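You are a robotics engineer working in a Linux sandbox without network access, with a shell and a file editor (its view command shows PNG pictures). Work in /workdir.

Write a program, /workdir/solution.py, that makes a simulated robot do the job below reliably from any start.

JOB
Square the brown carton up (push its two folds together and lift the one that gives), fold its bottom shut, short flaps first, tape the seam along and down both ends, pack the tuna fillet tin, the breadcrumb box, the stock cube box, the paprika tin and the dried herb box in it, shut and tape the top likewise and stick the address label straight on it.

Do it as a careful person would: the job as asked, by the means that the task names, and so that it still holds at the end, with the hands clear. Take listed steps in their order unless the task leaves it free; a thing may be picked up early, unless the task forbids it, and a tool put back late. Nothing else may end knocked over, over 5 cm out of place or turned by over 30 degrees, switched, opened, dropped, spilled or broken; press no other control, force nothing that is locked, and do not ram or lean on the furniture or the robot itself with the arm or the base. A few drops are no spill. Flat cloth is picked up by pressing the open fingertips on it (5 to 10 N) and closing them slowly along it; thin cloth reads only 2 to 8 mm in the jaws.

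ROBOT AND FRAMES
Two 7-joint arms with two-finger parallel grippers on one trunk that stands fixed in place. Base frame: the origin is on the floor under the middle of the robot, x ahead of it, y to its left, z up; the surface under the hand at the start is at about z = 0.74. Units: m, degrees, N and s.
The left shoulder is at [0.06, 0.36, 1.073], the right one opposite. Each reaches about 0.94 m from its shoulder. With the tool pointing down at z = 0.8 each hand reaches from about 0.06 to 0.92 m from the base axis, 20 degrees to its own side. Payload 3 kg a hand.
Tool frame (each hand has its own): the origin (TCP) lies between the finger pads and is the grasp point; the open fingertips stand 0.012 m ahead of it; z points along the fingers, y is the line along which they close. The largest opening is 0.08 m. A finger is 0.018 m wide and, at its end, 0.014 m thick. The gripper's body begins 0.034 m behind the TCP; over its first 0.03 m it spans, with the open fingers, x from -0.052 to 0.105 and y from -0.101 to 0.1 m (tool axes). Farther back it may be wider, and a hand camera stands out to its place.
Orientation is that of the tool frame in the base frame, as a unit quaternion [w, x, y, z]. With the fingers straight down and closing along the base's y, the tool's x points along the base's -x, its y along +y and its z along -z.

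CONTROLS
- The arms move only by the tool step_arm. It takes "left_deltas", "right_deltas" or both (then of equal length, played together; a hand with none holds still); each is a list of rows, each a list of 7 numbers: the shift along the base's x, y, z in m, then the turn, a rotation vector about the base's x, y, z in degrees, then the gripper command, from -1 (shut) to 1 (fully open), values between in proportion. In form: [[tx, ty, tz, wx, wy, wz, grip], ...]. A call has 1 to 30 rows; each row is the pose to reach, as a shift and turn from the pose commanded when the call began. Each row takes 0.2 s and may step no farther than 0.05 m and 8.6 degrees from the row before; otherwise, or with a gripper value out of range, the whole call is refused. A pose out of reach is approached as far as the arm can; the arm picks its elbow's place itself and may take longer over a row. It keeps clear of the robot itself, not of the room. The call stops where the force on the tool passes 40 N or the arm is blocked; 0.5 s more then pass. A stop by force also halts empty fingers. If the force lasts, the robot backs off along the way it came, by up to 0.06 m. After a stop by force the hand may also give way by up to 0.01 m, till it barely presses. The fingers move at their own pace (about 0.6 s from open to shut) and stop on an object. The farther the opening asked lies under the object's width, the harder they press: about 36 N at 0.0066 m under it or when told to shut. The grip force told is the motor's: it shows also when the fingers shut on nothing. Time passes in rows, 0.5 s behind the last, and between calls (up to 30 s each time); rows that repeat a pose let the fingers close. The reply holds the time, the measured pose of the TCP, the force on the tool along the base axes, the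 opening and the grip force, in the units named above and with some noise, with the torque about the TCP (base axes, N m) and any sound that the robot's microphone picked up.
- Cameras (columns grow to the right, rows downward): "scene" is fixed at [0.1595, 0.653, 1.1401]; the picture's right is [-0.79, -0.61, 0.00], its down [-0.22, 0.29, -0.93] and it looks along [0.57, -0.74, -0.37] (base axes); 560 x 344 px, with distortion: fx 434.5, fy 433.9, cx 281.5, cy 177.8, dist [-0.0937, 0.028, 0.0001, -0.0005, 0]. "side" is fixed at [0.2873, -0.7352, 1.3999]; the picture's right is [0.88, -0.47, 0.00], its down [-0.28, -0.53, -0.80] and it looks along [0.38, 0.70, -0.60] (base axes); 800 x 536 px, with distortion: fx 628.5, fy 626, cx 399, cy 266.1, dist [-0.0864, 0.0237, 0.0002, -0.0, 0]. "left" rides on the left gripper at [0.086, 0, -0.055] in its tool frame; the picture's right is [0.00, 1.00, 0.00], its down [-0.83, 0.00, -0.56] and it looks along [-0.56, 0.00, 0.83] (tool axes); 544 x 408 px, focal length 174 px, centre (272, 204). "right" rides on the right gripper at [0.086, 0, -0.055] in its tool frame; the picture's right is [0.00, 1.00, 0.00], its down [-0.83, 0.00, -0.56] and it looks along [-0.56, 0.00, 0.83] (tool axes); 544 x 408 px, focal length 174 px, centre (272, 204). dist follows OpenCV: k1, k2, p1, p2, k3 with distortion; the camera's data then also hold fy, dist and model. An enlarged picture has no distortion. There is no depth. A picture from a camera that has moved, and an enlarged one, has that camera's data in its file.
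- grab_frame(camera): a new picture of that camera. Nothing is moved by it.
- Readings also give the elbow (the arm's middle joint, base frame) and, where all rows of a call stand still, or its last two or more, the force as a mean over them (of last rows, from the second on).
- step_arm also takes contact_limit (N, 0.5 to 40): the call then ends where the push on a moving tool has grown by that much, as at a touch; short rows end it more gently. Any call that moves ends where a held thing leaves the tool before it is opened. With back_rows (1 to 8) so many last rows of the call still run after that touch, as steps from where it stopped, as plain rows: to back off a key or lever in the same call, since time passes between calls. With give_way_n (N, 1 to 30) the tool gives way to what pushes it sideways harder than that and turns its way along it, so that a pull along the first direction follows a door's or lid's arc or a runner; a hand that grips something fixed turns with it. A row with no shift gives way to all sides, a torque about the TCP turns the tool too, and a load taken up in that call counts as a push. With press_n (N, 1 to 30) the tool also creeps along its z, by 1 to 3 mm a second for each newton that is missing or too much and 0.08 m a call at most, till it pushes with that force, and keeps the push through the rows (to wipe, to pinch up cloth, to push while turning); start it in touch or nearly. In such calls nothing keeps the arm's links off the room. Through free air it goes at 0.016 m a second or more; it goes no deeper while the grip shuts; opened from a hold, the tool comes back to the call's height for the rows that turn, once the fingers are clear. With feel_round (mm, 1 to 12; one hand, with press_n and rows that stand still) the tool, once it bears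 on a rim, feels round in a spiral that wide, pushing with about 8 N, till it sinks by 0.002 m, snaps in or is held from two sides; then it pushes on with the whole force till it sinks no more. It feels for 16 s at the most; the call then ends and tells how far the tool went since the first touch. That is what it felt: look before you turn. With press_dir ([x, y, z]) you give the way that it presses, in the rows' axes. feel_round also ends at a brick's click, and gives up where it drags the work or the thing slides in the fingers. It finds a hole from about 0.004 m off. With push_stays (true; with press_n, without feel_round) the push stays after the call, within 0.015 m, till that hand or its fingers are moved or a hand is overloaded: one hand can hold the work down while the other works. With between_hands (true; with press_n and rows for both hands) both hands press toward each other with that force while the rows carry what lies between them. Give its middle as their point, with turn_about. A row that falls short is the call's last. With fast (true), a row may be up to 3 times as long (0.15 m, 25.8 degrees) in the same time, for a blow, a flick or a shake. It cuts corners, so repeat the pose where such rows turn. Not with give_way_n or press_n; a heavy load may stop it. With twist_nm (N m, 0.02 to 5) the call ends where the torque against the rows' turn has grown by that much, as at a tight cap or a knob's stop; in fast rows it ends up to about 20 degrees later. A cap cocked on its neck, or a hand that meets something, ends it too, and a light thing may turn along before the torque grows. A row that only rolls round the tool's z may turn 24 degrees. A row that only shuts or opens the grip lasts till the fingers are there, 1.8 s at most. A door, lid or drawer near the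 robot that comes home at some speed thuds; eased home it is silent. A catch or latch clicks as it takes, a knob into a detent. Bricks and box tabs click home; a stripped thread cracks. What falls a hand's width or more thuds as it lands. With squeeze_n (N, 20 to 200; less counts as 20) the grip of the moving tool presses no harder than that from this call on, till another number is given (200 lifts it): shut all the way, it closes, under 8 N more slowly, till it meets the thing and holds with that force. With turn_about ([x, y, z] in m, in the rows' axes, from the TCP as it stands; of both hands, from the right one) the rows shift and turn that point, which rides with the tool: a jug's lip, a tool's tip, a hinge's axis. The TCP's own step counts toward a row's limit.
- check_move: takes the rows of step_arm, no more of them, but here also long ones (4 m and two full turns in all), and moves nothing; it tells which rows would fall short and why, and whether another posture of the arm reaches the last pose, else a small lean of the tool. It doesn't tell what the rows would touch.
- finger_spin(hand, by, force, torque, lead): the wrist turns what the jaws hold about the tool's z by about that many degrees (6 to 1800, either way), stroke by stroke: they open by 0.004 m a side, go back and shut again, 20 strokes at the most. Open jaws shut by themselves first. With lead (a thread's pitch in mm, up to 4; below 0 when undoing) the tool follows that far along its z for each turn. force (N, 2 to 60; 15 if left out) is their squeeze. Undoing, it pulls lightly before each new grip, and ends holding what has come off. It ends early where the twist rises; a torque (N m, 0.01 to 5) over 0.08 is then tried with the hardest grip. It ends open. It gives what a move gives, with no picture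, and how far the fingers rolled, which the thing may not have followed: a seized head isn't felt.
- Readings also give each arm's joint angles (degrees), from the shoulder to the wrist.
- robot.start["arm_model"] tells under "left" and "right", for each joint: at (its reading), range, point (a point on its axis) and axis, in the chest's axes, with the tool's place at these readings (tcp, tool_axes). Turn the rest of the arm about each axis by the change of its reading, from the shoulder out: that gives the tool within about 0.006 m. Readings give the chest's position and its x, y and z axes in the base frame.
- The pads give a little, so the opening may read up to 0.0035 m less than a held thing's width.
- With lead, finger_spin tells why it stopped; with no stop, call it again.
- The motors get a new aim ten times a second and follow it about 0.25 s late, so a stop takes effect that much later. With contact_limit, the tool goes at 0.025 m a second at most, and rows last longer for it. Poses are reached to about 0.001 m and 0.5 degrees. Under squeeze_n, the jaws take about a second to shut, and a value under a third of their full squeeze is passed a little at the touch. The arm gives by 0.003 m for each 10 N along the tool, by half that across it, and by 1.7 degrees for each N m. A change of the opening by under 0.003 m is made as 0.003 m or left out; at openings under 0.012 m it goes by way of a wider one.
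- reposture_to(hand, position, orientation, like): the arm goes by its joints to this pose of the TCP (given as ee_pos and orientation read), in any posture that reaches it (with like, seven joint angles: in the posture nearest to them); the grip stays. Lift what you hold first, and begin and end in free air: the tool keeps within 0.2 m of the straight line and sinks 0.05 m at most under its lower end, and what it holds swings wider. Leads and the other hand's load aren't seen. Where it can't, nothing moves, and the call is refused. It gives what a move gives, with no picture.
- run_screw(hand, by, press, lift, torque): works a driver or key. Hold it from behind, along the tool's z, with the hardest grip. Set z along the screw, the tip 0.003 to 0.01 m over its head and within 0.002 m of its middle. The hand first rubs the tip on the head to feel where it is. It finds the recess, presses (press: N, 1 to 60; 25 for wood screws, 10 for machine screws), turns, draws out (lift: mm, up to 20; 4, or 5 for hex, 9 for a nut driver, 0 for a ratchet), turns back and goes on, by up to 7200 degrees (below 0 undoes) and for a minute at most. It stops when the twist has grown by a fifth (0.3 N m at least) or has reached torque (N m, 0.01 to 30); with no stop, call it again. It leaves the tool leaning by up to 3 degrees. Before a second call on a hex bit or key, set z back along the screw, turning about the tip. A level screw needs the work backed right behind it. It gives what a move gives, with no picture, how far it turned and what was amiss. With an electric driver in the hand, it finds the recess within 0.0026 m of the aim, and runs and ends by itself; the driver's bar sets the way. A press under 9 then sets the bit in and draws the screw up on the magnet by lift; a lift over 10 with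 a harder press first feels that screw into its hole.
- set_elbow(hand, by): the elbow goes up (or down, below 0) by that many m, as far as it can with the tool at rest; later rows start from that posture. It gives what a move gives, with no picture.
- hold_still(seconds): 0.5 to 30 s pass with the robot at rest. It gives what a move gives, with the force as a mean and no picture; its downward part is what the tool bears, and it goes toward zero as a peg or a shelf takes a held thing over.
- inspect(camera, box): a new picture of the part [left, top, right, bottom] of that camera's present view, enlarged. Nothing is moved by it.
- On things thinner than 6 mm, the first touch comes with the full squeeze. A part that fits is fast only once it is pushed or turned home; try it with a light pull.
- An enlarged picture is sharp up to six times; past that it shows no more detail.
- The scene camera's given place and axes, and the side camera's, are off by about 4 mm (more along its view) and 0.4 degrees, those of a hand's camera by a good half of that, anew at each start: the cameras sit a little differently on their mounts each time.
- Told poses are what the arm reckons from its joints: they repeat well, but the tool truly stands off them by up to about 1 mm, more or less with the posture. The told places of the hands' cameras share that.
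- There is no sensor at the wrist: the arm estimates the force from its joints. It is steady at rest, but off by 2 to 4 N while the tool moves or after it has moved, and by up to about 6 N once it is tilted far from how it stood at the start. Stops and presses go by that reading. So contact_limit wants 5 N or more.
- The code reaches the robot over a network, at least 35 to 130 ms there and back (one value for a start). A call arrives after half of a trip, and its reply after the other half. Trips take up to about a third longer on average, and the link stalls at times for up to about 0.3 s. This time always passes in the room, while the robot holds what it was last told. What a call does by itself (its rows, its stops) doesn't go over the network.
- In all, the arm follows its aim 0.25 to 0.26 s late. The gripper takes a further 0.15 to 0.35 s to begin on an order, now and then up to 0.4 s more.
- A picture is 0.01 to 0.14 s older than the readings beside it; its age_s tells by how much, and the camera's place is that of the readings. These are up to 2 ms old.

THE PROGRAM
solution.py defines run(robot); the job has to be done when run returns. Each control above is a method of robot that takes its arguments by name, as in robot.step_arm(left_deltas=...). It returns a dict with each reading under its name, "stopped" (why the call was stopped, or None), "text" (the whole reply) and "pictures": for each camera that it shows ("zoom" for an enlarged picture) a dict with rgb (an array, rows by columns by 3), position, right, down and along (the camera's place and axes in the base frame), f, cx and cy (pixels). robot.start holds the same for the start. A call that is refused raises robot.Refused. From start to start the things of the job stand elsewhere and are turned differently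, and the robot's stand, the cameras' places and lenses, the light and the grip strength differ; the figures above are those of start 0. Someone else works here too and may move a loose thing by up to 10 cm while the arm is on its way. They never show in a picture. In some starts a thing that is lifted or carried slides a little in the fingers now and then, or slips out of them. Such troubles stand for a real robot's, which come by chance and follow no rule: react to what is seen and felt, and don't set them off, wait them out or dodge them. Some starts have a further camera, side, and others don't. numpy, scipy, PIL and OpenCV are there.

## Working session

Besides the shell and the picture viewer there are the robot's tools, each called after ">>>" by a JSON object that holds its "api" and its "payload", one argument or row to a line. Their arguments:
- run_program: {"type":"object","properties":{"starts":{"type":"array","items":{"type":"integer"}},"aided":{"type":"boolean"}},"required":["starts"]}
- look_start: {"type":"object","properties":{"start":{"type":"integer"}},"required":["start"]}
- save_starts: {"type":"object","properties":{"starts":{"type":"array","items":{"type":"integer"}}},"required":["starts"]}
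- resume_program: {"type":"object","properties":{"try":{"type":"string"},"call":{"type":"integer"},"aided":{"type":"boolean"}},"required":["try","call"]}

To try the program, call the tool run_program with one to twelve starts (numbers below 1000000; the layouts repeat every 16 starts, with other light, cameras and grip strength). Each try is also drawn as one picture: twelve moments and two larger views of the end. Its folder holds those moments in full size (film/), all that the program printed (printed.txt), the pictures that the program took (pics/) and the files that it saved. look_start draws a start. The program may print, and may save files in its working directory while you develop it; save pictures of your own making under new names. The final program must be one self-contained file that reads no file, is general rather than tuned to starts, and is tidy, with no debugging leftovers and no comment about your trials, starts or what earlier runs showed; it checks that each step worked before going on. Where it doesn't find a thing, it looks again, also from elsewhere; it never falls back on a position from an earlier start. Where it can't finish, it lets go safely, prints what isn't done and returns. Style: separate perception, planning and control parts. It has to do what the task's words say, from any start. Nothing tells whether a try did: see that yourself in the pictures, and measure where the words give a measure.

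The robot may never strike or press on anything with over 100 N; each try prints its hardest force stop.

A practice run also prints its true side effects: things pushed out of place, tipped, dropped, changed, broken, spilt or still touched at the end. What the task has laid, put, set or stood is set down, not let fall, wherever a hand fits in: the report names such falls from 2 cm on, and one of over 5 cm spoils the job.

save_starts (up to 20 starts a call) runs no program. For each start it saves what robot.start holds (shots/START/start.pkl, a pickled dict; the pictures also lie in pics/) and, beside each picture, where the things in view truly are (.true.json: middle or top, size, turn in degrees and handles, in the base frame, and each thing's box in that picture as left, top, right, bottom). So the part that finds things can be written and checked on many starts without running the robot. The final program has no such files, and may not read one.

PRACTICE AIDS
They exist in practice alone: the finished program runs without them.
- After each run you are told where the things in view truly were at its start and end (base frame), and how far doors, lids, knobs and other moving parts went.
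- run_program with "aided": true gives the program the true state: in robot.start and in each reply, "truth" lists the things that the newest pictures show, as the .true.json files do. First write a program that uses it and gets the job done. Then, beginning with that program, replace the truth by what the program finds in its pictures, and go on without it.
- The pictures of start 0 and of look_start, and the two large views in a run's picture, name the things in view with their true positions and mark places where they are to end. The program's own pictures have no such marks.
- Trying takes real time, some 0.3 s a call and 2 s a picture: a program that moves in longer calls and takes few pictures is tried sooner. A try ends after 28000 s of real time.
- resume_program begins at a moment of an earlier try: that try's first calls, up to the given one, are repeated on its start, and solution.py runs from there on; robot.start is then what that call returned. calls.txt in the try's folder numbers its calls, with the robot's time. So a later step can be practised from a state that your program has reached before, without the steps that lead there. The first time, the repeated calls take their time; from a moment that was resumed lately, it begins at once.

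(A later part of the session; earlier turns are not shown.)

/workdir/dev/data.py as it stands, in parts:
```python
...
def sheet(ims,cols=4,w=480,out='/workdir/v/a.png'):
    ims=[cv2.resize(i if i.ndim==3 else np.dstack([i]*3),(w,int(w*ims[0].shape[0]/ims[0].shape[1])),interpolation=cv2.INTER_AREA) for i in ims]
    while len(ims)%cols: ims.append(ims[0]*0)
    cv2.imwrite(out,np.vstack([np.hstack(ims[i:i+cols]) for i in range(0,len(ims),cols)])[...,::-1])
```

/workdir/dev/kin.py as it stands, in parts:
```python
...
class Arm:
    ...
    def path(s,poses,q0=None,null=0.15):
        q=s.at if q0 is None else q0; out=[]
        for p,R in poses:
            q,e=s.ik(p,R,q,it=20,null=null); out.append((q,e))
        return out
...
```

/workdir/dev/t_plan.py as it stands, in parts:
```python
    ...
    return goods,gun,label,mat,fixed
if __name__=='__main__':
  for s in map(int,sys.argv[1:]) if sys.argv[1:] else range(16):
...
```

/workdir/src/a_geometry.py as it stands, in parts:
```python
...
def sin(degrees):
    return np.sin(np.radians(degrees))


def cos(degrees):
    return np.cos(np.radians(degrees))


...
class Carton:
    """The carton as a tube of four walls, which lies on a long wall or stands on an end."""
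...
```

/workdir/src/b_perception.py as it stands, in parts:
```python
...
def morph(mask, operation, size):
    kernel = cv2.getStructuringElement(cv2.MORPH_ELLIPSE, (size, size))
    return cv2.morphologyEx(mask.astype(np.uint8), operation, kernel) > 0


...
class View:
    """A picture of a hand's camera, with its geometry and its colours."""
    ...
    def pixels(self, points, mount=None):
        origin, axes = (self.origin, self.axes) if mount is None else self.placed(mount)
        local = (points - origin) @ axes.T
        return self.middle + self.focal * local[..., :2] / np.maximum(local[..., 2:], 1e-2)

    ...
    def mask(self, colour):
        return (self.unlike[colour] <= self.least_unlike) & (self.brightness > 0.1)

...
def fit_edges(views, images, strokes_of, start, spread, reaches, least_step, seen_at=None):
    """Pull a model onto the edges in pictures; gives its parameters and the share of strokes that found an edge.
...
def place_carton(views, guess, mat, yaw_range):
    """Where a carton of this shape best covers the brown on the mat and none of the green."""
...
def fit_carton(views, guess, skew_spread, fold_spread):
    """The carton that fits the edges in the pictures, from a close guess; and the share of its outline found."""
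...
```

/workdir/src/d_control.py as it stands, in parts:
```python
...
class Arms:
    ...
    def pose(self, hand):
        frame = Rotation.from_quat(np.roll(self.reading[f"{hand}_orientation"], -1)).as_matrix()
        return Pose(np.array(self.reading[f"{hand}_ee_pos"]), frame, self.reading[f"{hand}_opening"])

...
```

```bash
cd /workdir && grep -n "def lay_tape" -A 32 src/e_job.py; ls runs | tail -30; cat dev/data.py; cat dev/src.py
```

```text
270:    def lay_tape(self):
271-        """Up the far wall, along the seam, down the near wall, and cut."""
272-        arms, carton = self.arms, self.carton
273-        ready = rolling(carton, END + 0.022, 0.03, 5)
274-        arms.move("right", Pose(gun_swing(carton)), Pose(frame=ready.frame), shifted(ready, -carton.across * 0.03),
275-                  rolling(carton, END + 0.022, -0.04, 5), rest=1)
276-        along, _, _ = self.start_strip((END + 0.014, -0.04, 5), (-1, 0, 0), 0.02)
277-        self.roll((along, -0.04, 5), (along, -0.007, 5), (along + 0.009, -0.002, 5), (along + 0.006, 0.012, 10),
278-                  (END, 0.016, 15), (END - 0.012, 0.016, 25))
279-        place = self.start_strip((END - 0.012, 0.013, 25), (0, -1, 0), 0.016)
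280-        place = self.roll_along_top(place, 0.02, 25)
281-        side = on_lid(carton, 0.02, 0.055, 0.004)
282-        arms.shift("left", Z * 0.02, Z * 0.05 + carton.across * 0.1)
283-        arms.move("left", shifted(side, Z * 0.03 + carton.across * 0.06), side)
284-        arms.move("left", Pose(), press_n=14, press_dir=[0, 0, -1], push_stays=True, rest=8)
285-        place = self.roll_along_top(place, -0.04, 50)
286-        _, height, _ = self.roll_along_top(place, 0.004 - END, 50)
287-        self.roll((0.004 - END, height + 0.009, 50), (-END - 0.02, height + 0.009, 50),
288-                  (-END - 0.029, 0.004, 50), (-END - 0.029, -0.018, 50))
289-        along, _, _ = self.start_strip((-END - 0.021, -0.018, 50), (1, 0, 0), 0.024)
290-        self.roll((along, -0.012, 50), (along, -0.043, 50))
291-        for lean in range(46, 25, -4):
292-            self.roll((along, -0.043, lean))
293-            if "snap" in arms.heard:
294-                break
295-        cut = "snap" in arms.heard
296-        self.roll((along - 0.045, -0.043, lean), step=0.01)
297-        arms.shift("right", Z * 0.12 - carton.across * 0.17)
298-        expect(cut, "the tape does not part on the blade")
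299-
300-    # ---- turning over ---------------------------------------------------------------------------
301-
302-    def turn_over(self):
058_start2
058_start3
058_start4
058_start5
058_start6
058_start7
058_start8
059_start0
059_start10
059_start11
059_start12
059_start13
059_start14
059_start15
059_start9
060_start1
061_start1
062_start14
063_start14
064_start14
065_start14
066_start14
067_start14
068_start14
069_start14
070_start14
071_start0
072_start14
073_start14
074_start14
import pickle,glob,cv2,numpy as np
def survey(s):
    f=glob.glob(f'/workdir/runs/05[89]_start{s}/data.pkl')[0]
    return {t:(p,T,r) for t,p,T,r in pickle.load(open(f,'rb'))}
def sheet(ims,cols=4,w=480,out='/workdir/v/a.png'):
    ims=[cv2.resize(i if i.ndim==3 else np.dstack([i]*3),(w,int(w*ims[0].shape[0]/ims[0].shape[1])),interpolation=cv2.INTER_AREA) for i in ims]
    while len(ims)%cols: ims.append(ims[0]*0)
    cv2.imwrite(out,np.vstack([np.hstack(ims[i:i+cols]) for i in range(0,len(ims),cols)])[...,::-1])
import glob
for f in sorted(glob.glob('/workdir/src/*.py')): exec(compile(open(f).read(),f,'exec'))
np.set_printoptions(precision=3,suppress=True,linewidth=170)
```

```bash
cd /workdir && cat dev/e1.py; cat runs/074_start14/printed.txt | grep -v "^  \[" | head -40; python - <<'E'
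import pickle,sys
sys.path.insert(0,'dev')
from data import *
D=pickle.load(open('runs/074_start14/data.pkl','rb'))
print(len(D),[ (d['call'],d['picture']['rgb'].shape) for d in D])
sheet([d['picture']['rgb'] for d in D[:6]],3,544)
E
```

```text
rest=arms.aim['right']
def pic(tag):
    job.eyes.wide('right'); t=TRUTH.get('red tape gun'); print('  ',tag,t and (t['centre'],t['tilt'],t['foot_top_z']),arms.reading['right_wrist_torque'],arms.reading['right_grasp_force'],arms.reading['right_opening'])
for dx,dz in ((0,0),(0.004,0),(0.004,0.005),(0.004,-0.005),(0.004,-0.009),(0.004,0.009)):
    arms.grip('right',0.05); g=shifted(rest,X*dx+Z*dz)._replace(opening=0.05)
    arms.move('right',g,step=0.004,rest=1); arms.grip('right',0); print(dx,dz)
    arms.shift('right',Z*0.02,step=0.003,rest=2); pic('slow')
    arms.shift('right',Z*0.1,step=0.05,rest=2); pic('brisk')
    arms.move('right',Pose(g.point+Z*0.04),Pose(g.point-Z*0.001),step=0.008,rest=1); pic('down')
0 0
   slow ([0.705, -0.735, 0.789], 0, [0.76, 0.819]) [-0.05, 0.58, -0.09] 25.3 0.022
   brisk ([0.705, -0.735, 0.884], 7, [0.836, 0.932]) [0.06, 0.3, -0.11] 25.3 0.022
   down ([0.706, -0.735, 0.769], 0, [0.74, 0.798]) [-0.06, -0.05, 0.13] 24.9 0.022
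0.004 0
   slow ([0.706, -0.735, 0.789], 0, [0.76, 0.818]) [0.02, 0.3, 0.01] 25.0 0.022
   brisk ([0.706, -0.735, 0.885], 5, [0.842, 0.928]) [0.15, 0.29, -0.01] 25.0 0.022
   down ([0.707, -0.735, 0.769], 0, [0.74, 0.798]) [-0.08, -0.19, 0.19] 24.8 0.022
0.004 0.005
   slow ([0.706, -0.735, 0.789], 0, [0.76, 0.818]) [0.19, 0.68, 0.07] 24.8 0.022
   brisk ([0.707, -0.735, 0.889], 0, [0.859, 0.919]) [-0.03, 0.51, -0.08] 24.9 0.022
   down ([0.707, -0.735, 0.769], 0, [0.74, 0.798]) [0.25, 0.06, 0.02] 24.8 0.022
0.004 -0.005
   slow ([0.708, -0.735, 0.788], 0, [0.759, 0.818]) [0.05, 0.44, 0.02] 24.7 0.022
   brisk ([0.707, -0.735, 0.886], 4, [0.847, 0.925]) [-0.01, 0.3, -0.01] 25.4 0.022
   down ([0.708, -0.735, 0.769], 0, [0.74, 0.798]) [-0.07, 0.02, 0.18] 24.9 0.022
0.004 -0.009
   slow ([0.706, -0.735, 0.789], 0, [0.76, 0.818]) [0.0, 0.34, 0.02] 25.0 0.022
   brisk ([0.707, -0.735, 0.886], 4, [0.845, 0.927]) [0.05, 0.29, 0.15] 25.1 0.022
   down ([0.707, -0.735, 0.769], 0, [0.74, 0.798]) [-0.03, -0.1, 0.05] 24.8 0.022
0.004 0.009
   slow ([0.706, -0.735, 0.788], 1, [0.758, 0.819]) [0.2, 0.4, -0.06] 24.9 0.022
   brisk ([0.706, -0.735, 0.888], 1, [0.857, 0.919]) [0.24, 0.33, 0.04] 25.3 0.022
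   down ([0.706, -0.736, 0.769], 0, [0.74, 0.798]) [0.24, 0.35, 0.12] 24.7 0.022
18 [(5, (408, 544, 3)), (7, (408, 544, 3)), (9, (408, 544, 3)), (14, (408, 544, 3)), (16, (408, 544, 3)), (18, (408, 544, 3)), (23, (408, 544, 3)), (25, (408, 544, 3)), (27, (408, 544, 3)), (32, (408, 544, 3)), (34, (408, 544, 3)), (36, (408, 544, 3)), (41, (408, 544, 3)), (43, (408, 544, 3)), (45, (408, 544, 3)), (50, (408, 544, 3)), (52, (408, 544, 3)), (54, (408, 544, 3))]
```

View /workdir/v/a.png

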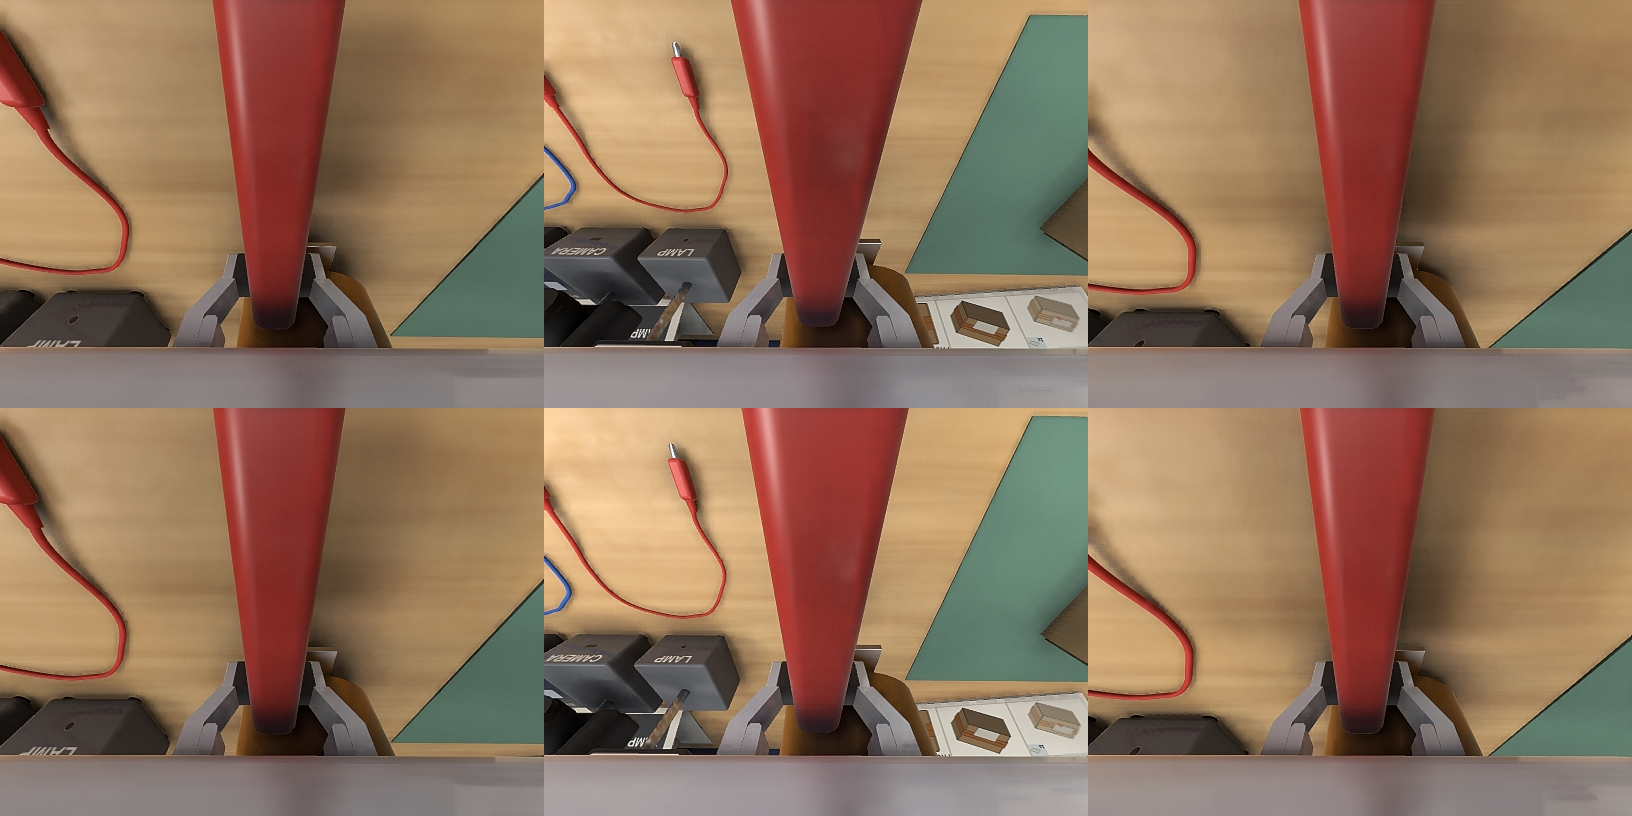

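```bash
cd /workdir && grep "^==" runs/067_start14/printed.txt runs/068_start14/printed.txt; nproc; ls runs/067_start14; grep LOCATE runs/067_start14/printed.txt | cut -c1-190
```

```text
runs/067_start14/printed.txt:== 2 stand the carton on end [0] t=79.7 real 0
runs/067_start14/printed.txt:== 3 fold the bottom's short flaps [15] t=108.0 real 29
runs/067_start14/printed.txt:== 4 shut and tape the bottom [41] t=157.1 real 76
runs/067_start14/printed.txt:== 5 turn the carton over [117] t=295.3 real 305
runs/067_start14/printed.txt:== 6 spread the top's long flaps [134] t=340.3 real 353
runs/067_start14/printed.txt:== 7 pack the tuna fillet tin [142] t=357.5 real 370
runs/067_start14/printed.txt:== 8 pack the breadcrumb box [157] t=390.0 real 396
runs/067_start14/printed.txt:== 9 pack the stock cube box [172] t=423.5 real 424
runs/067_start14/printed.txt:== 10 pack the paprika tin [196] t=481.1 real 477
runs/067_start14/printed.txt:== 11 pack the dried herb box [211] t=513.0 real 511
runs/067_start14/printed.txt:== 12 fold the top's short flaps [244] t=584.0 real 609
runs/068_start14/printed.txt:== 12 fold the top's short flaps [3] t=594.3 real 0
runs/068_start14/printed.txt:== 13 shut and tape the top [27] t=643.5 real 61
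2
calls.txt
data.pkl
film
film.png
pics
printed.txt
solution.py
state10.pkl
state11.pkl
state12.pkl
state2.pkl
state3.pkl
state4.pkl
state5.pkl
state6.pkl
state7.pkl
state8.pkl
state9.pkl
   LOCATE [15] seen (0.6490,-0.3162) yaw 6.3 skew 75.8 flaps [ 2  0  1 -1] | true (0.6500,-0.3160) yaw 6.0 skew 75.2 flaps [0 0 0 0]
   LOCATE [18] seen (0.6502,-0.3169) yaw 6.0 skew 75.2 flaps [ 1  0  1 -1] | true (0.6500,-0.3160) yaw 6.0 skew 75.2 flaps [0 0 0 0]
   LOCATE [25] seen (0.6494,-0.3150) yaw 5.8 skew 76.8 flaps [  1 -42   1 -42] | true (0.6485,-0.3140) yaw 6.0 skew 76.8 flaps [  0 -44   0 -43]
   LOCATE [33] seen (0.6469,-0.3281) yaw 0.5 skew 86.3 flaps [  1 -47  60 -37] | true (0.6455,-0.3295) yaw -1.0 skew 87.2 flaps [  0 -44  62 -43]
   LOCATE [41] seen (0.6491,-0.3313) yaw -0.1 skew 87.3 flaps [ 60 -43  60 -41] | true (0.6485,-0.3305) yaw 0.0 skew 87.3 flaps [ 62 -44  62 -43]
   LOCATE [54] seen (0.6467,-0.3375) yaw 0.4 skew 90.4 flaps [90 86 90 90] | true (0.6460,-0.3365) yaw 0.0 skew 90.4 flaps [90 90 90 90]
   LOCATE [117] seen (0.6462,-0.3314) yaw 0.3 skew 90.3 flaps [95 81 92 81] | true (0.6460,-0.3305) yaw 0.0 skew 90.3 flaps [90 90 90 90]
   LOCATE [134] seen (0.6410,-0.3159) yaw 0.4 skew 89.4 flaps [ 1  0  1 -1] | true (0.6405,-0.3155) yaw 0.0 skew 89.7 flaps [0 1 0 0]
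   LOCATE [142] seen (0.6410,-0.3154) yaw 0.3 skew 89.5 flaps [  1 -86   1 -85] | true (0.6405,-0.3150) yaw 0.0 skew 89.7 flaps [  0 -86   0 -84]
   LOCATE [247] seen (0.6410,-0.3153) yaw 0.2 skew 89.5 flaps [  1 -86   1 -85] | true (0.6405,-0.3150) yaw 0.0 skew 89.7 flaps [  0 -86   0 -84]
   LOCATE [255] seen (0.6333,-0.3146) yaw 1.0 skew 89.5 flaps [  2 -86  59 -84] | true (0.6320,-0.3140) yaw 1.0 skew 89.7 flaps [  0 -85  61 -84]
```

```bash
cd /workdir && cat > dev/t_hand.py <<'E'
import pickle,sys
exec(open('/workdir/dev/src.py').read())
def handle_line(view, pose):
    red = morph(view.deep_red | (view.mask('red')), cv2.MORPH_CLOSE, 9)
    n, labels = cv2.connectedComponents(red.astype(np.uint8))
    red = labels == labels[270, 272]
    rows = np.arange(10, 240, 4)
    L = red[rows].argmax(axis=1) - .5; R = red.shape[1] - red[rows, ::-1].argmax(axis=1) - .5
    depth = view.focal * 0.022 / (R - L)
    rays = (np.c_[(L + R) / 2, rows] - view.middle) / view.focal @ view.axes[:2] + view.axes[2]
    P = (view.origin + rays * depth[:, None] - pose[0]) @ pose[1]
    a = np.polyfit(P[:, 0], P[:, 1:], 1)
    end = np.flatnonzero(red[:, 255:290].sum(axis=1) > 10).max()
    return np.degrees(a[0]), a[1] * 1000, end, P[[0, -1], 0]
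for run in sys.argv[1:]:
  for d in pickle.load(open(run + '/data.pkl', 'rb')):
    v = View(d['picture'], d['gains'], d['mount']); t = d['truth'].get('red tape gun')
    if d['picture']['f'] < 200: print(d['call'], *handle_line(v, d['pose']), t and (t['tilt'], t['centre']))
E
python dev/t_hand.py runs/074_start14 runs/073_start14
```

```text
5 [-0.048  1.372] [ -0.362 -12.12 ] 407 [0.096 0.044] (0, [0.705, -0.735, 0.789])
7 [ 0.641 -5.116] [ -1.376 -14.978] 379 [0.093 0.076] (7, [0.705, -0.735, 0.884])
9 [0.059 0.493] [ -0.318 -12.08 ] 407 [0.095 0.044] (0, [0.706, -0.735, 0.769])
14 [0.035 1.294] [ -0.492 -11.746] 407 [0.096 0.044] (0, [0.706, -0.735, 0.789])
16 [ 0.487 -3.316] [ -1.51  -14.141] 380 [0.094 0.077] (5, [0.706, -0.735, 0.885])
18 [0.079 0.608] [ -0.729 -11.824] 407 [0.096 0.044] (0, [0.707, -0.735, 0.769])
23 [-0.125  1.868] [-0.131 -8.527] 407 [0.097 0.046] (0, [0.706, -0.735, 0.789])
25 [0.212 0.572] [-1.257 -9.36 ] 382 [0.097 0.077] (0, [0.707, -0.735, 0.889])
27 [-0.26   2.108] [-0.09  -9.454] 407 [0.097 0.054] (0, [0.707, -0.735, 0.769])
32 [0.032 0.991] [ -0.145 -16.852] 407 [0.094 0.049] (0, [0.708, -0.735, 0.788])
34 [ 0.627 -1.492] [ -1.528 -19.499] 381 [0.093 0.076] (4, [0.707, -0.735, 0.886])
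36 [0.111 0.476] [ -0.46  -16.965] 407 [0.094 0.049] (0, [0.708, -0.735, 0.769])
41 [0.043 1.05 ] [ -0.326 -20.747] 407 [0.093 0.052] (0, [0.706, -0.735, 0.789])
43 [ 0.678 -2.494] [ -1.839 -23.232] 383 [0.092 0.077] (4, [0.707, -0.735, 0.886])
45 [-0.017  0.474] [ -0.198 -21.198] 407 [0.093 0.053] (0, [0.707, -0.735, 0.769])
50 [-0.015  1.259] [-0.33  -3.662] 407 [0.098 0.035] (1, [0.706, -0.735, 0.788])
52 [0.132 0.421] [-0.767 -5.141] 379 [0.098 0.076] (1, [0.706, -0.735, 0.888])
54 [0.157 1.064] [-0.62  -3.758] 407 [0.098 0.035] (0, [0.706, -0.736, 0.769])
1 [0.031 1.556] [ -0.582 -11.618] 407 [0.096 0.044] (0, [0.705, -0.735, 0.769])
3 [-0.048  1.187] [ -0.446 -11.753] 407 [0.096 0.043] (0, [0.705, -0.735, 0.799])
5 [12.191 14.185] [-21.584 -50.772] 407 [0.091 0.068] (6, [0.705, -0.735, 1.014])
8 [-0.169 -2.429] [  1.221 -16.081] 348 [0.093 0.054] (95, [0.621, -0.506, 1.082])
11 [-1.93   2.349] [  0.974 -23.844] 349 [0.093 0.058] (95, [0.801, -0.334, 0.987])
24 [-0.562  2.324] [  0.978 -23.582] 351 [0.093 0.055] (95, [0.742, -0.334, 1.076])
```

```bash
cd /workdir && cat > dev/t_hand.py <<'E'
import pickle,sys
exec(open('/workdir/dev/src.py').read())
sys.path.insert(0,'/workdir/dev'); from data import sheet
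def seat_handle(view, pose):
    def strokes_of(values):
        sides = [[[x + step, side * 0.0105, -0.008] for step in (0, 0.001)] for side in (-1, 1) for x in np.linspace(0.02, 0.088, 30)]
        end = [[[-0.018, y + step, -0.0115] for step in (0, 0.001)] for y in np.linspace(-0.004, 0.003, 8)]
        local = values[:3] + np.array(sides + end) @ Rotation.from_rotvec(np.radians([0, *values[3:]])).as_matrix().T
        return [view.pixels(pose[0] + local @ pose[1].T)]
    red = cv2.GaussianBlur(morph(view.deep_red, cv2.MORPH_CLOSE, 15).astype(np.float32), (0, 0), 1)
    v, s = fit_edges([view], [red], strokes_of, np.zeros(5), (0.01, 0.003, 0.01, 8, 4), (40, 25, 12, 6, 3), 0.4)
    im = view.picture['rgb'].copy(); im[red > .5] //= 2
    for p in strokes_of(v)[0][:, 0]: cv2.circle(im, tuple(np.round(p).astype(int)), 1, (0, 255, 0), -1)
    IM.append(im)
    return v[:3] * 1000, v[3:], round(s, 2)
IM=[]
for run in sys.argv[1:]:
  for d in pickle.load(open(run + '/data.pkl', 'rb')):
    v = View(d['picture'], d['gains'], d['mount']); t = d['truth'].get('red tape gun')
    if d['picture']['f'] < 200: print(d['call'], *seat_handle(v, d['pose']), t and (t['tilt'], t['centre']))
sheet(IM[:2]+IM[6:8]+IM[-4:],4,400)
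E
python dev/t_hand.py runs/074_start14 runs/073_start14
```

```text
5 [ 6.371 -0.436 -5.01 ] [-1.239 -0.006] 1.0 (0, [0.705, -0.735, 0.789])
7 [ 1.537 -0.602 -4.602] [6.789 0.366] 1.0 (7, [0.705, -0.735, 0.884])
9 [ 6.035 -0.468 -4.969] [-0.303  0.152] 1.0 (0, [0.706, -0.735, 0.769])
14 [ 8.784 -0.614 -4.543] [-1.065  0.091] 1.0 (0, [0.706, -0.735, 0.789])
16 [ 5.042 -0.919 -4.43 ] [4.663 0.376] 1.0 (5, [0.706, -0.735, 0.885])
18 [10.286 -0.825 -4.866] [-0.598  0.128] 1.0 (0, [0.707, -0.735, 0.769])
23 [ 6.748 -0.469 -0.038] [-0.633  0.085] 1.0 (0, [0.706, -0.735, 0.789])
25 [ 6.081 -0.502  0.195] [-0.218  0.1  ] 1.0 (0, [0.707, -0.735, 0.889])
27 [ 6.877 -0.631  0.015] [-0.275  0.097] 1.0 (0, [0.707, -0.735, 0.769])
32 [ -5.64   -0.603 -10.157] [-1.17   0.315] 0.96 (0, [0.708, -0.735, 0.788])
34 [19.063 -0.559 -9.674] [3.613 0.253] 1.0 (4, [0.707, -0.735, 0.886])
36 [-2.521 -0.889 -9.987] [-0.521  0.368] 0.97 (0, [0.708, -0.735, 0.769])
41 [  5.117  -0.681 -13.09 ] [-0.593  0.265] 1.0 (0, [0.706, -0.735, 0.789])
43 [  5.538  -0.985 -13.41 ] [4.285 0.212] 0.97 (4, [0.707, -0.735, 0.886])
45 [  7.768  -0.646 -13.172] [0.252 0.277] 1.0 (0, [0.707, -0.735, 0.769])
50 [ 5.999 -0.469  4.397] [-0.167  0.065] 1.0 (1, [0.706, -0.735, 0.788])
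52 [ 4.822 -0.211  4.929] [0.129 0.212] 1.0 (1, [0.706, -0.735, 0.888])
54 [ 6.806 -0.673  4.335] [-0.097  0.18 ] 1.0 (0, [0.706, -0.736, 0.769])
1 [ 6.629 -0.764 -4.358] [-1.305  0.146] 1.0 (0, [0.705, -0.735, 0.769])
3 [ 4.151 -0.673 -4.584] [-0.864  0.108] 1.0 (0, [0.705, -0.735, 0.799])
5 [ 1.039 -0.7   -3.677] [5.191 0.29 ] 0.96 (6, [0.705, -0.735, 1.014])
8 [ 4.088  0.261 -4.803] [5.542 0.428] 0.97 (95, [0.621, -0.506, 1.082])
11 [ 3.592  0.187 -4.701] [ 5.654 -1.267] 0.97 (95, [0.801, -0.334, 0.987])
24 [ 7.608  0.753 -5.999] [ 4.869 -0.206] 0.98 (95, [0.742, -0.334, 1.076])
```

View /workdir/v/a.png

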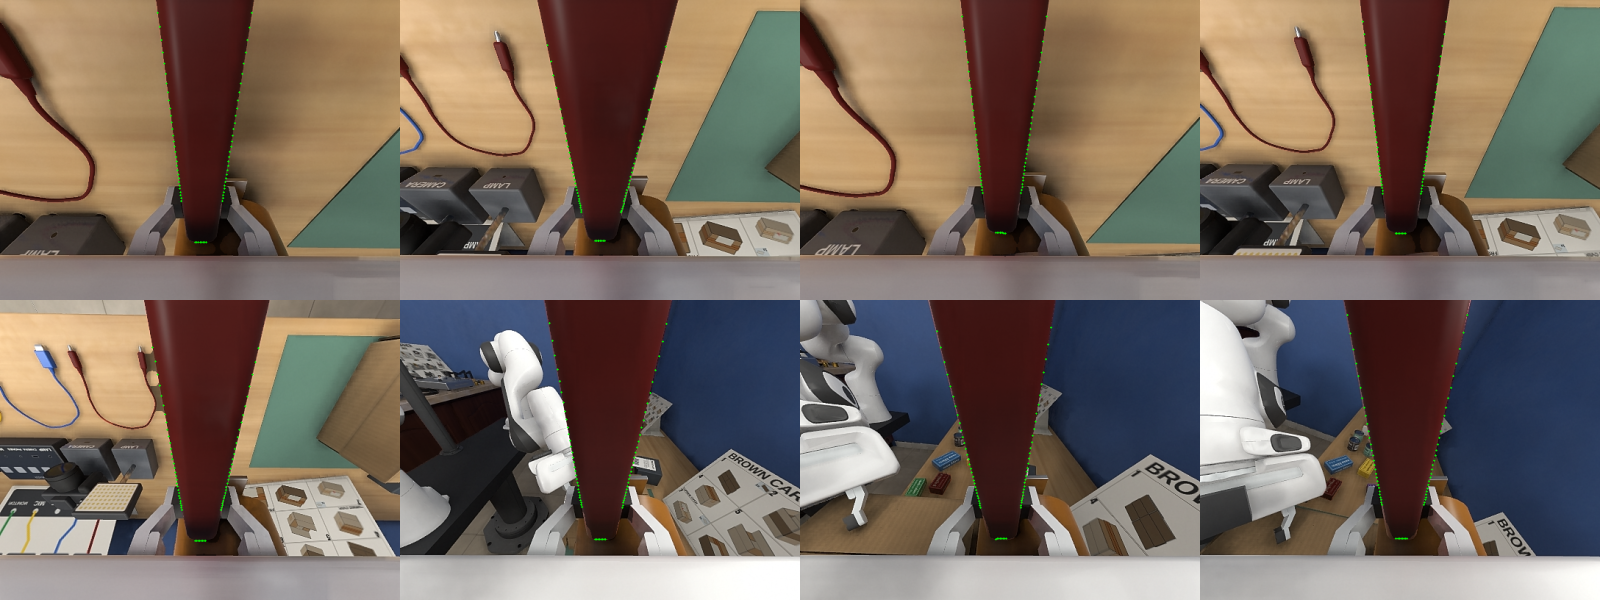

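```bash
cd /workdir
cat dev/t_sq.py | head -40; cat > dev/t_loc.py <<'E'
import pickle,sys,time
exec(open('/workdir/dev/src.py').read())
def show(c): return f"({c.x:.4f},{c.y:.4f}) y{c.yaw:.1f} s{c.skew:.1f} {np.round(c.flaps).astype(int)}"
def groups(run):
    G={}
    for d in pickle.load(open(run+'/data.pkl','rb')):
        if 'group' in d and d.get('true') and 'locate' in d['who']: G.setdefault(d['group'],[]).append(d)
    for g in G.values():
        yield g[-1]['call'],[View(d['picture'],d['gains'],d['mount']) for d in g],Carton(**g[0]['guess']),Carton(**g[0]['true']),g[0]['mat']
if __name__=='__main__':
  rng=np.random.default_rng(0)
  for run in sys.argv[1:]:
    for call,views,guess,true,mat in groups(run):
        c,s=fit_carton(views,guess,3,15)
        out=[]
        for r in (0.015,0.03,0.05,0.09):
            a=rng.uniform(0,360); g=replace(guess,x=guess.x+r*cos(a),y=guess.y+r*sin(a),yaw=guess.yaw+rng.uniform(-10,10))
            c2,s2=fit_carton(views,g,3,15); t=time.time(); c3,s3=fit_carton(views,place_carton(views,g,mat,30),3,15)
            out.append(f'{np.hypot(c2.x-true.x,c2.y-true.y)*1000:.0f}:{s2:.2f}>{np.hypot(c3.x-true.x,c3.y-true.y)*1000:.0f}:{s3:.2f}')
        print(run[5:8],call,len(views),f'{np.hypot(c.x-true.x,c.y-true.y)*1000:.1f} {s:.2f}',np.round(true.flaps),*out,f'{time.time()-t:.1f}s')
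E
python dev/t_loc.py runs/060_start1 runs/063_start14 runs/067_start14 runs/068_start14
```

```text
from t_plan import *
for s in (5,11,12,14,15):
    goods,gun,label,mat,fixed=scene(s); ob=fixed+list(goods.values()); t0=time.time()
    flat=plan_squaring(mat,ob); p=Squaring(flat)
    cl=lambda poses:round(1000*clearance(np.concatenate([hand_points(q) for q in poses]),ob))
    print(s,'flat',round(flat.x,3),round(flat.y-mat[1],3),round(p.slide,3),'clear L',cl([p.left(2,-0.013)]),[cl([p.left(a,0)]) for a in range(24,85,6)],'R',cl([p.right(2,-0.013)]),'reach',round(p.reach,4),round(time.time()-t0,1))
060 31 2 4.7 0.74 [0 0 0 0] 13:0.41>4:0.71 25:0.26>4:0.70 58:0.05>5:0.75 97:0.11>4:0.74 0.3s
060 42 2 2.6 0.78 [ 0.  0. -0.  0.] 3:0.80>3:0.84 31:0.28>3:0.84 54:0.07>3:0.83 85:0.15>3:0.84 0.3s
060 45 2 3.1 0.84 [ 0.  0. -0.  0.] 9:0.41>3:0.84 26:0.14>3:0.84 44:0.18>3:0.84 94:0.29>3:0.84 0.3s
060 52 2 3.6 0.66 [  0. -44.  -0. -44.] 12:0.49>4:0.70 31:0.17>4:0.68 40:0.23>4:0.69 97:0.22>4:0.67 0.3s
060 60 2 6.6 0.45 [  0. -44.  62. -43.] 26:0.23>3:0.72 24:0.22>3:0.70 46:0.19>3:0.70 92:0.16>3:0.73 0.3s
060 68 2 3.2 0.63 [ 64. -44.  62. -43.] 5:0.57>3:0.68 29:0.16>3:0.67 51:0.10>3:0.68 85:0.28>3:0.67 0.3s
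060 81 1 4.2 0.55 [90. 90. 90. 90.] 19:0.18>5:0.72 29:0.27>5:0.60 46:0.17>5:0.70 84:0.13>4:0.60 0.2s
063 37 2 0.4 0.75 [0 0 0 0] 11:0.32>0:0.83 39:0.22>0:0.84 56:0.13>0:0.83 96:0.23>0:0.83 0.3s
063 48 2 1.1 0.84 [ 0.  0. -0.  0.] 0:0.85>1:0.86 28:0.31>1:0.87 54:0.16>1:0.88 86:0.06>1:0.87 0.3s
063 51 2 1.1 0.89 [ 0.  0. -0.  0.] 6:0.48>1:0.90 28:0.27>1:0.89 44:0.12>1:0.90 91:0.06>1:0.89 0.3s
063 58 2 0.7 0.88 [  0. -44.  -0. -43.] 1:0.80>1:0.88 31:0.24>1:0.88 48:0.12>1:0.88 91:0.16>1:0.89 0.3s
063 66 2 0.8 0.80 [  0. -44.  62. -43.] 18:0.25>1:0.88 29:0.18>1:0.88 55:0.16>1:0.88 91:0.11>1:0.87 0.3s
063 74 2 1.0 0.89 [ 62. -44.  62. -43.] 3:0.68>1:0.88 21:0.21>1:0.89 56:0.30>1:0.89 87:0.14>1:0.88 0.3s
063 87 1 1.4 0.74 [90. 90. 90. 90.] 2:0.69>1:0.78 26:0.13>1:0.86 56:0.13>1:0.83 91:0.14>1:0.82 0.2s
067 15 4 1.0 0.93 [ 0.  0. -0. -0.] 2:0.94>1:0.94 21:0.53>1:0.94 30:0.25>1:0.94 83:0.24>1:0.94 0.4s
067 18 2 1.0 0.90 [ 0.  0. -0. -0.] 5:0.53>1:0.90 27:0.33>1:0.90 50:0.16>1:0.90 94:0.11>1:0.90 0.3s
067 25 2 1.3 0.88 [  0. -44.  -0. -43.] 7:0.53>1:0.88 28:0.25>1:0.88 47:0.20>1:0.88 84:0.20>1:0.88 0.3s
067 33 2 2.0 0.76 [  0. -44.  62. -43.] 2:0.51>1:0.87 35:0.27>1:0.87 47:0.21>1:0.88 82:0.16>1:0.88 0.3s
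067 41 2 1.1 0.91 [ 62. -44.  62. -43.] 11:0.28>1:0.91 24:0.21>1:0.90 52:0.19>1:0.92 90:0.26>1:0.90 0.3s
067 54 1 1.1 0.82 [90. 90. 90. 90.] 26:0.23>1:0.79 26:0.40>1:0.85 48:0.24>1:0.85 97:0.20>7:0.65 0.2s
067 117 2 0.9 0.73 [90. 90. 90. 90.] 3:0.57>1:0.71 31:0.30>1:0.73 54:0.34>1:0.75 92:0.35>1:0.74 0.3s
067 134 2 0.6 0.81 [0. 1. 0. 0.] 2:0.82>1:0.79 28:0.18>1:0.78 51:0.19>1:0.79 90:0.05>1:0.80 0.3s
067 142 2 0.7 0.86 [  0. -86.   0. -84.] 14:0.29>1:0.84 26:0.18>1:0.83 52:0.14>1:0.86 95:0.30>1:0.84 0.3s
067 247 2 0.6 0.87 [  0. -86.   0. -84.] 9:0.38>1:0.85 26:0.23>1:0.85 46:0.24>1:0.86 89:0.31>1:0.86 0.3s
067 255 2 1.4 0.83 [  0. -85.  61. -84.] 7:0.30>1:0.83 37:0.41>1:0.83 60:0.52>1:0.82 101:0.25>1:0.83 0.3s
068 8 4 0.7 0.86 [  0. -86.   0. -84.] 7:0.61>1:0.86 28:0.32>1:0.86 43:0.25>1:0.86 93:0.30>1:0.86 0.4s
068 17 2 1.5 0.85 [  0. -85.  62. -84.] 1:0.88>1:0.84 35:0.18>1:0.84 63:0.32>1:0.84 102:0.24>1:0.85 0.3s
068 26 2 0.7 0.93 [ 62. -85.  62. -84.] 10:0.66>1:0.94 22:0.18>1:0.94 45:0.14>1:0.92 84:0.23>1:0.92 0.3s
068 42 1 0.9 0.79 [90. 90. 90. 90.] 1:0.83>1:0.79 32:0.39>1:0.80 53:0.13>1:0.80 83:0.51>1:0.80 0.2s
```

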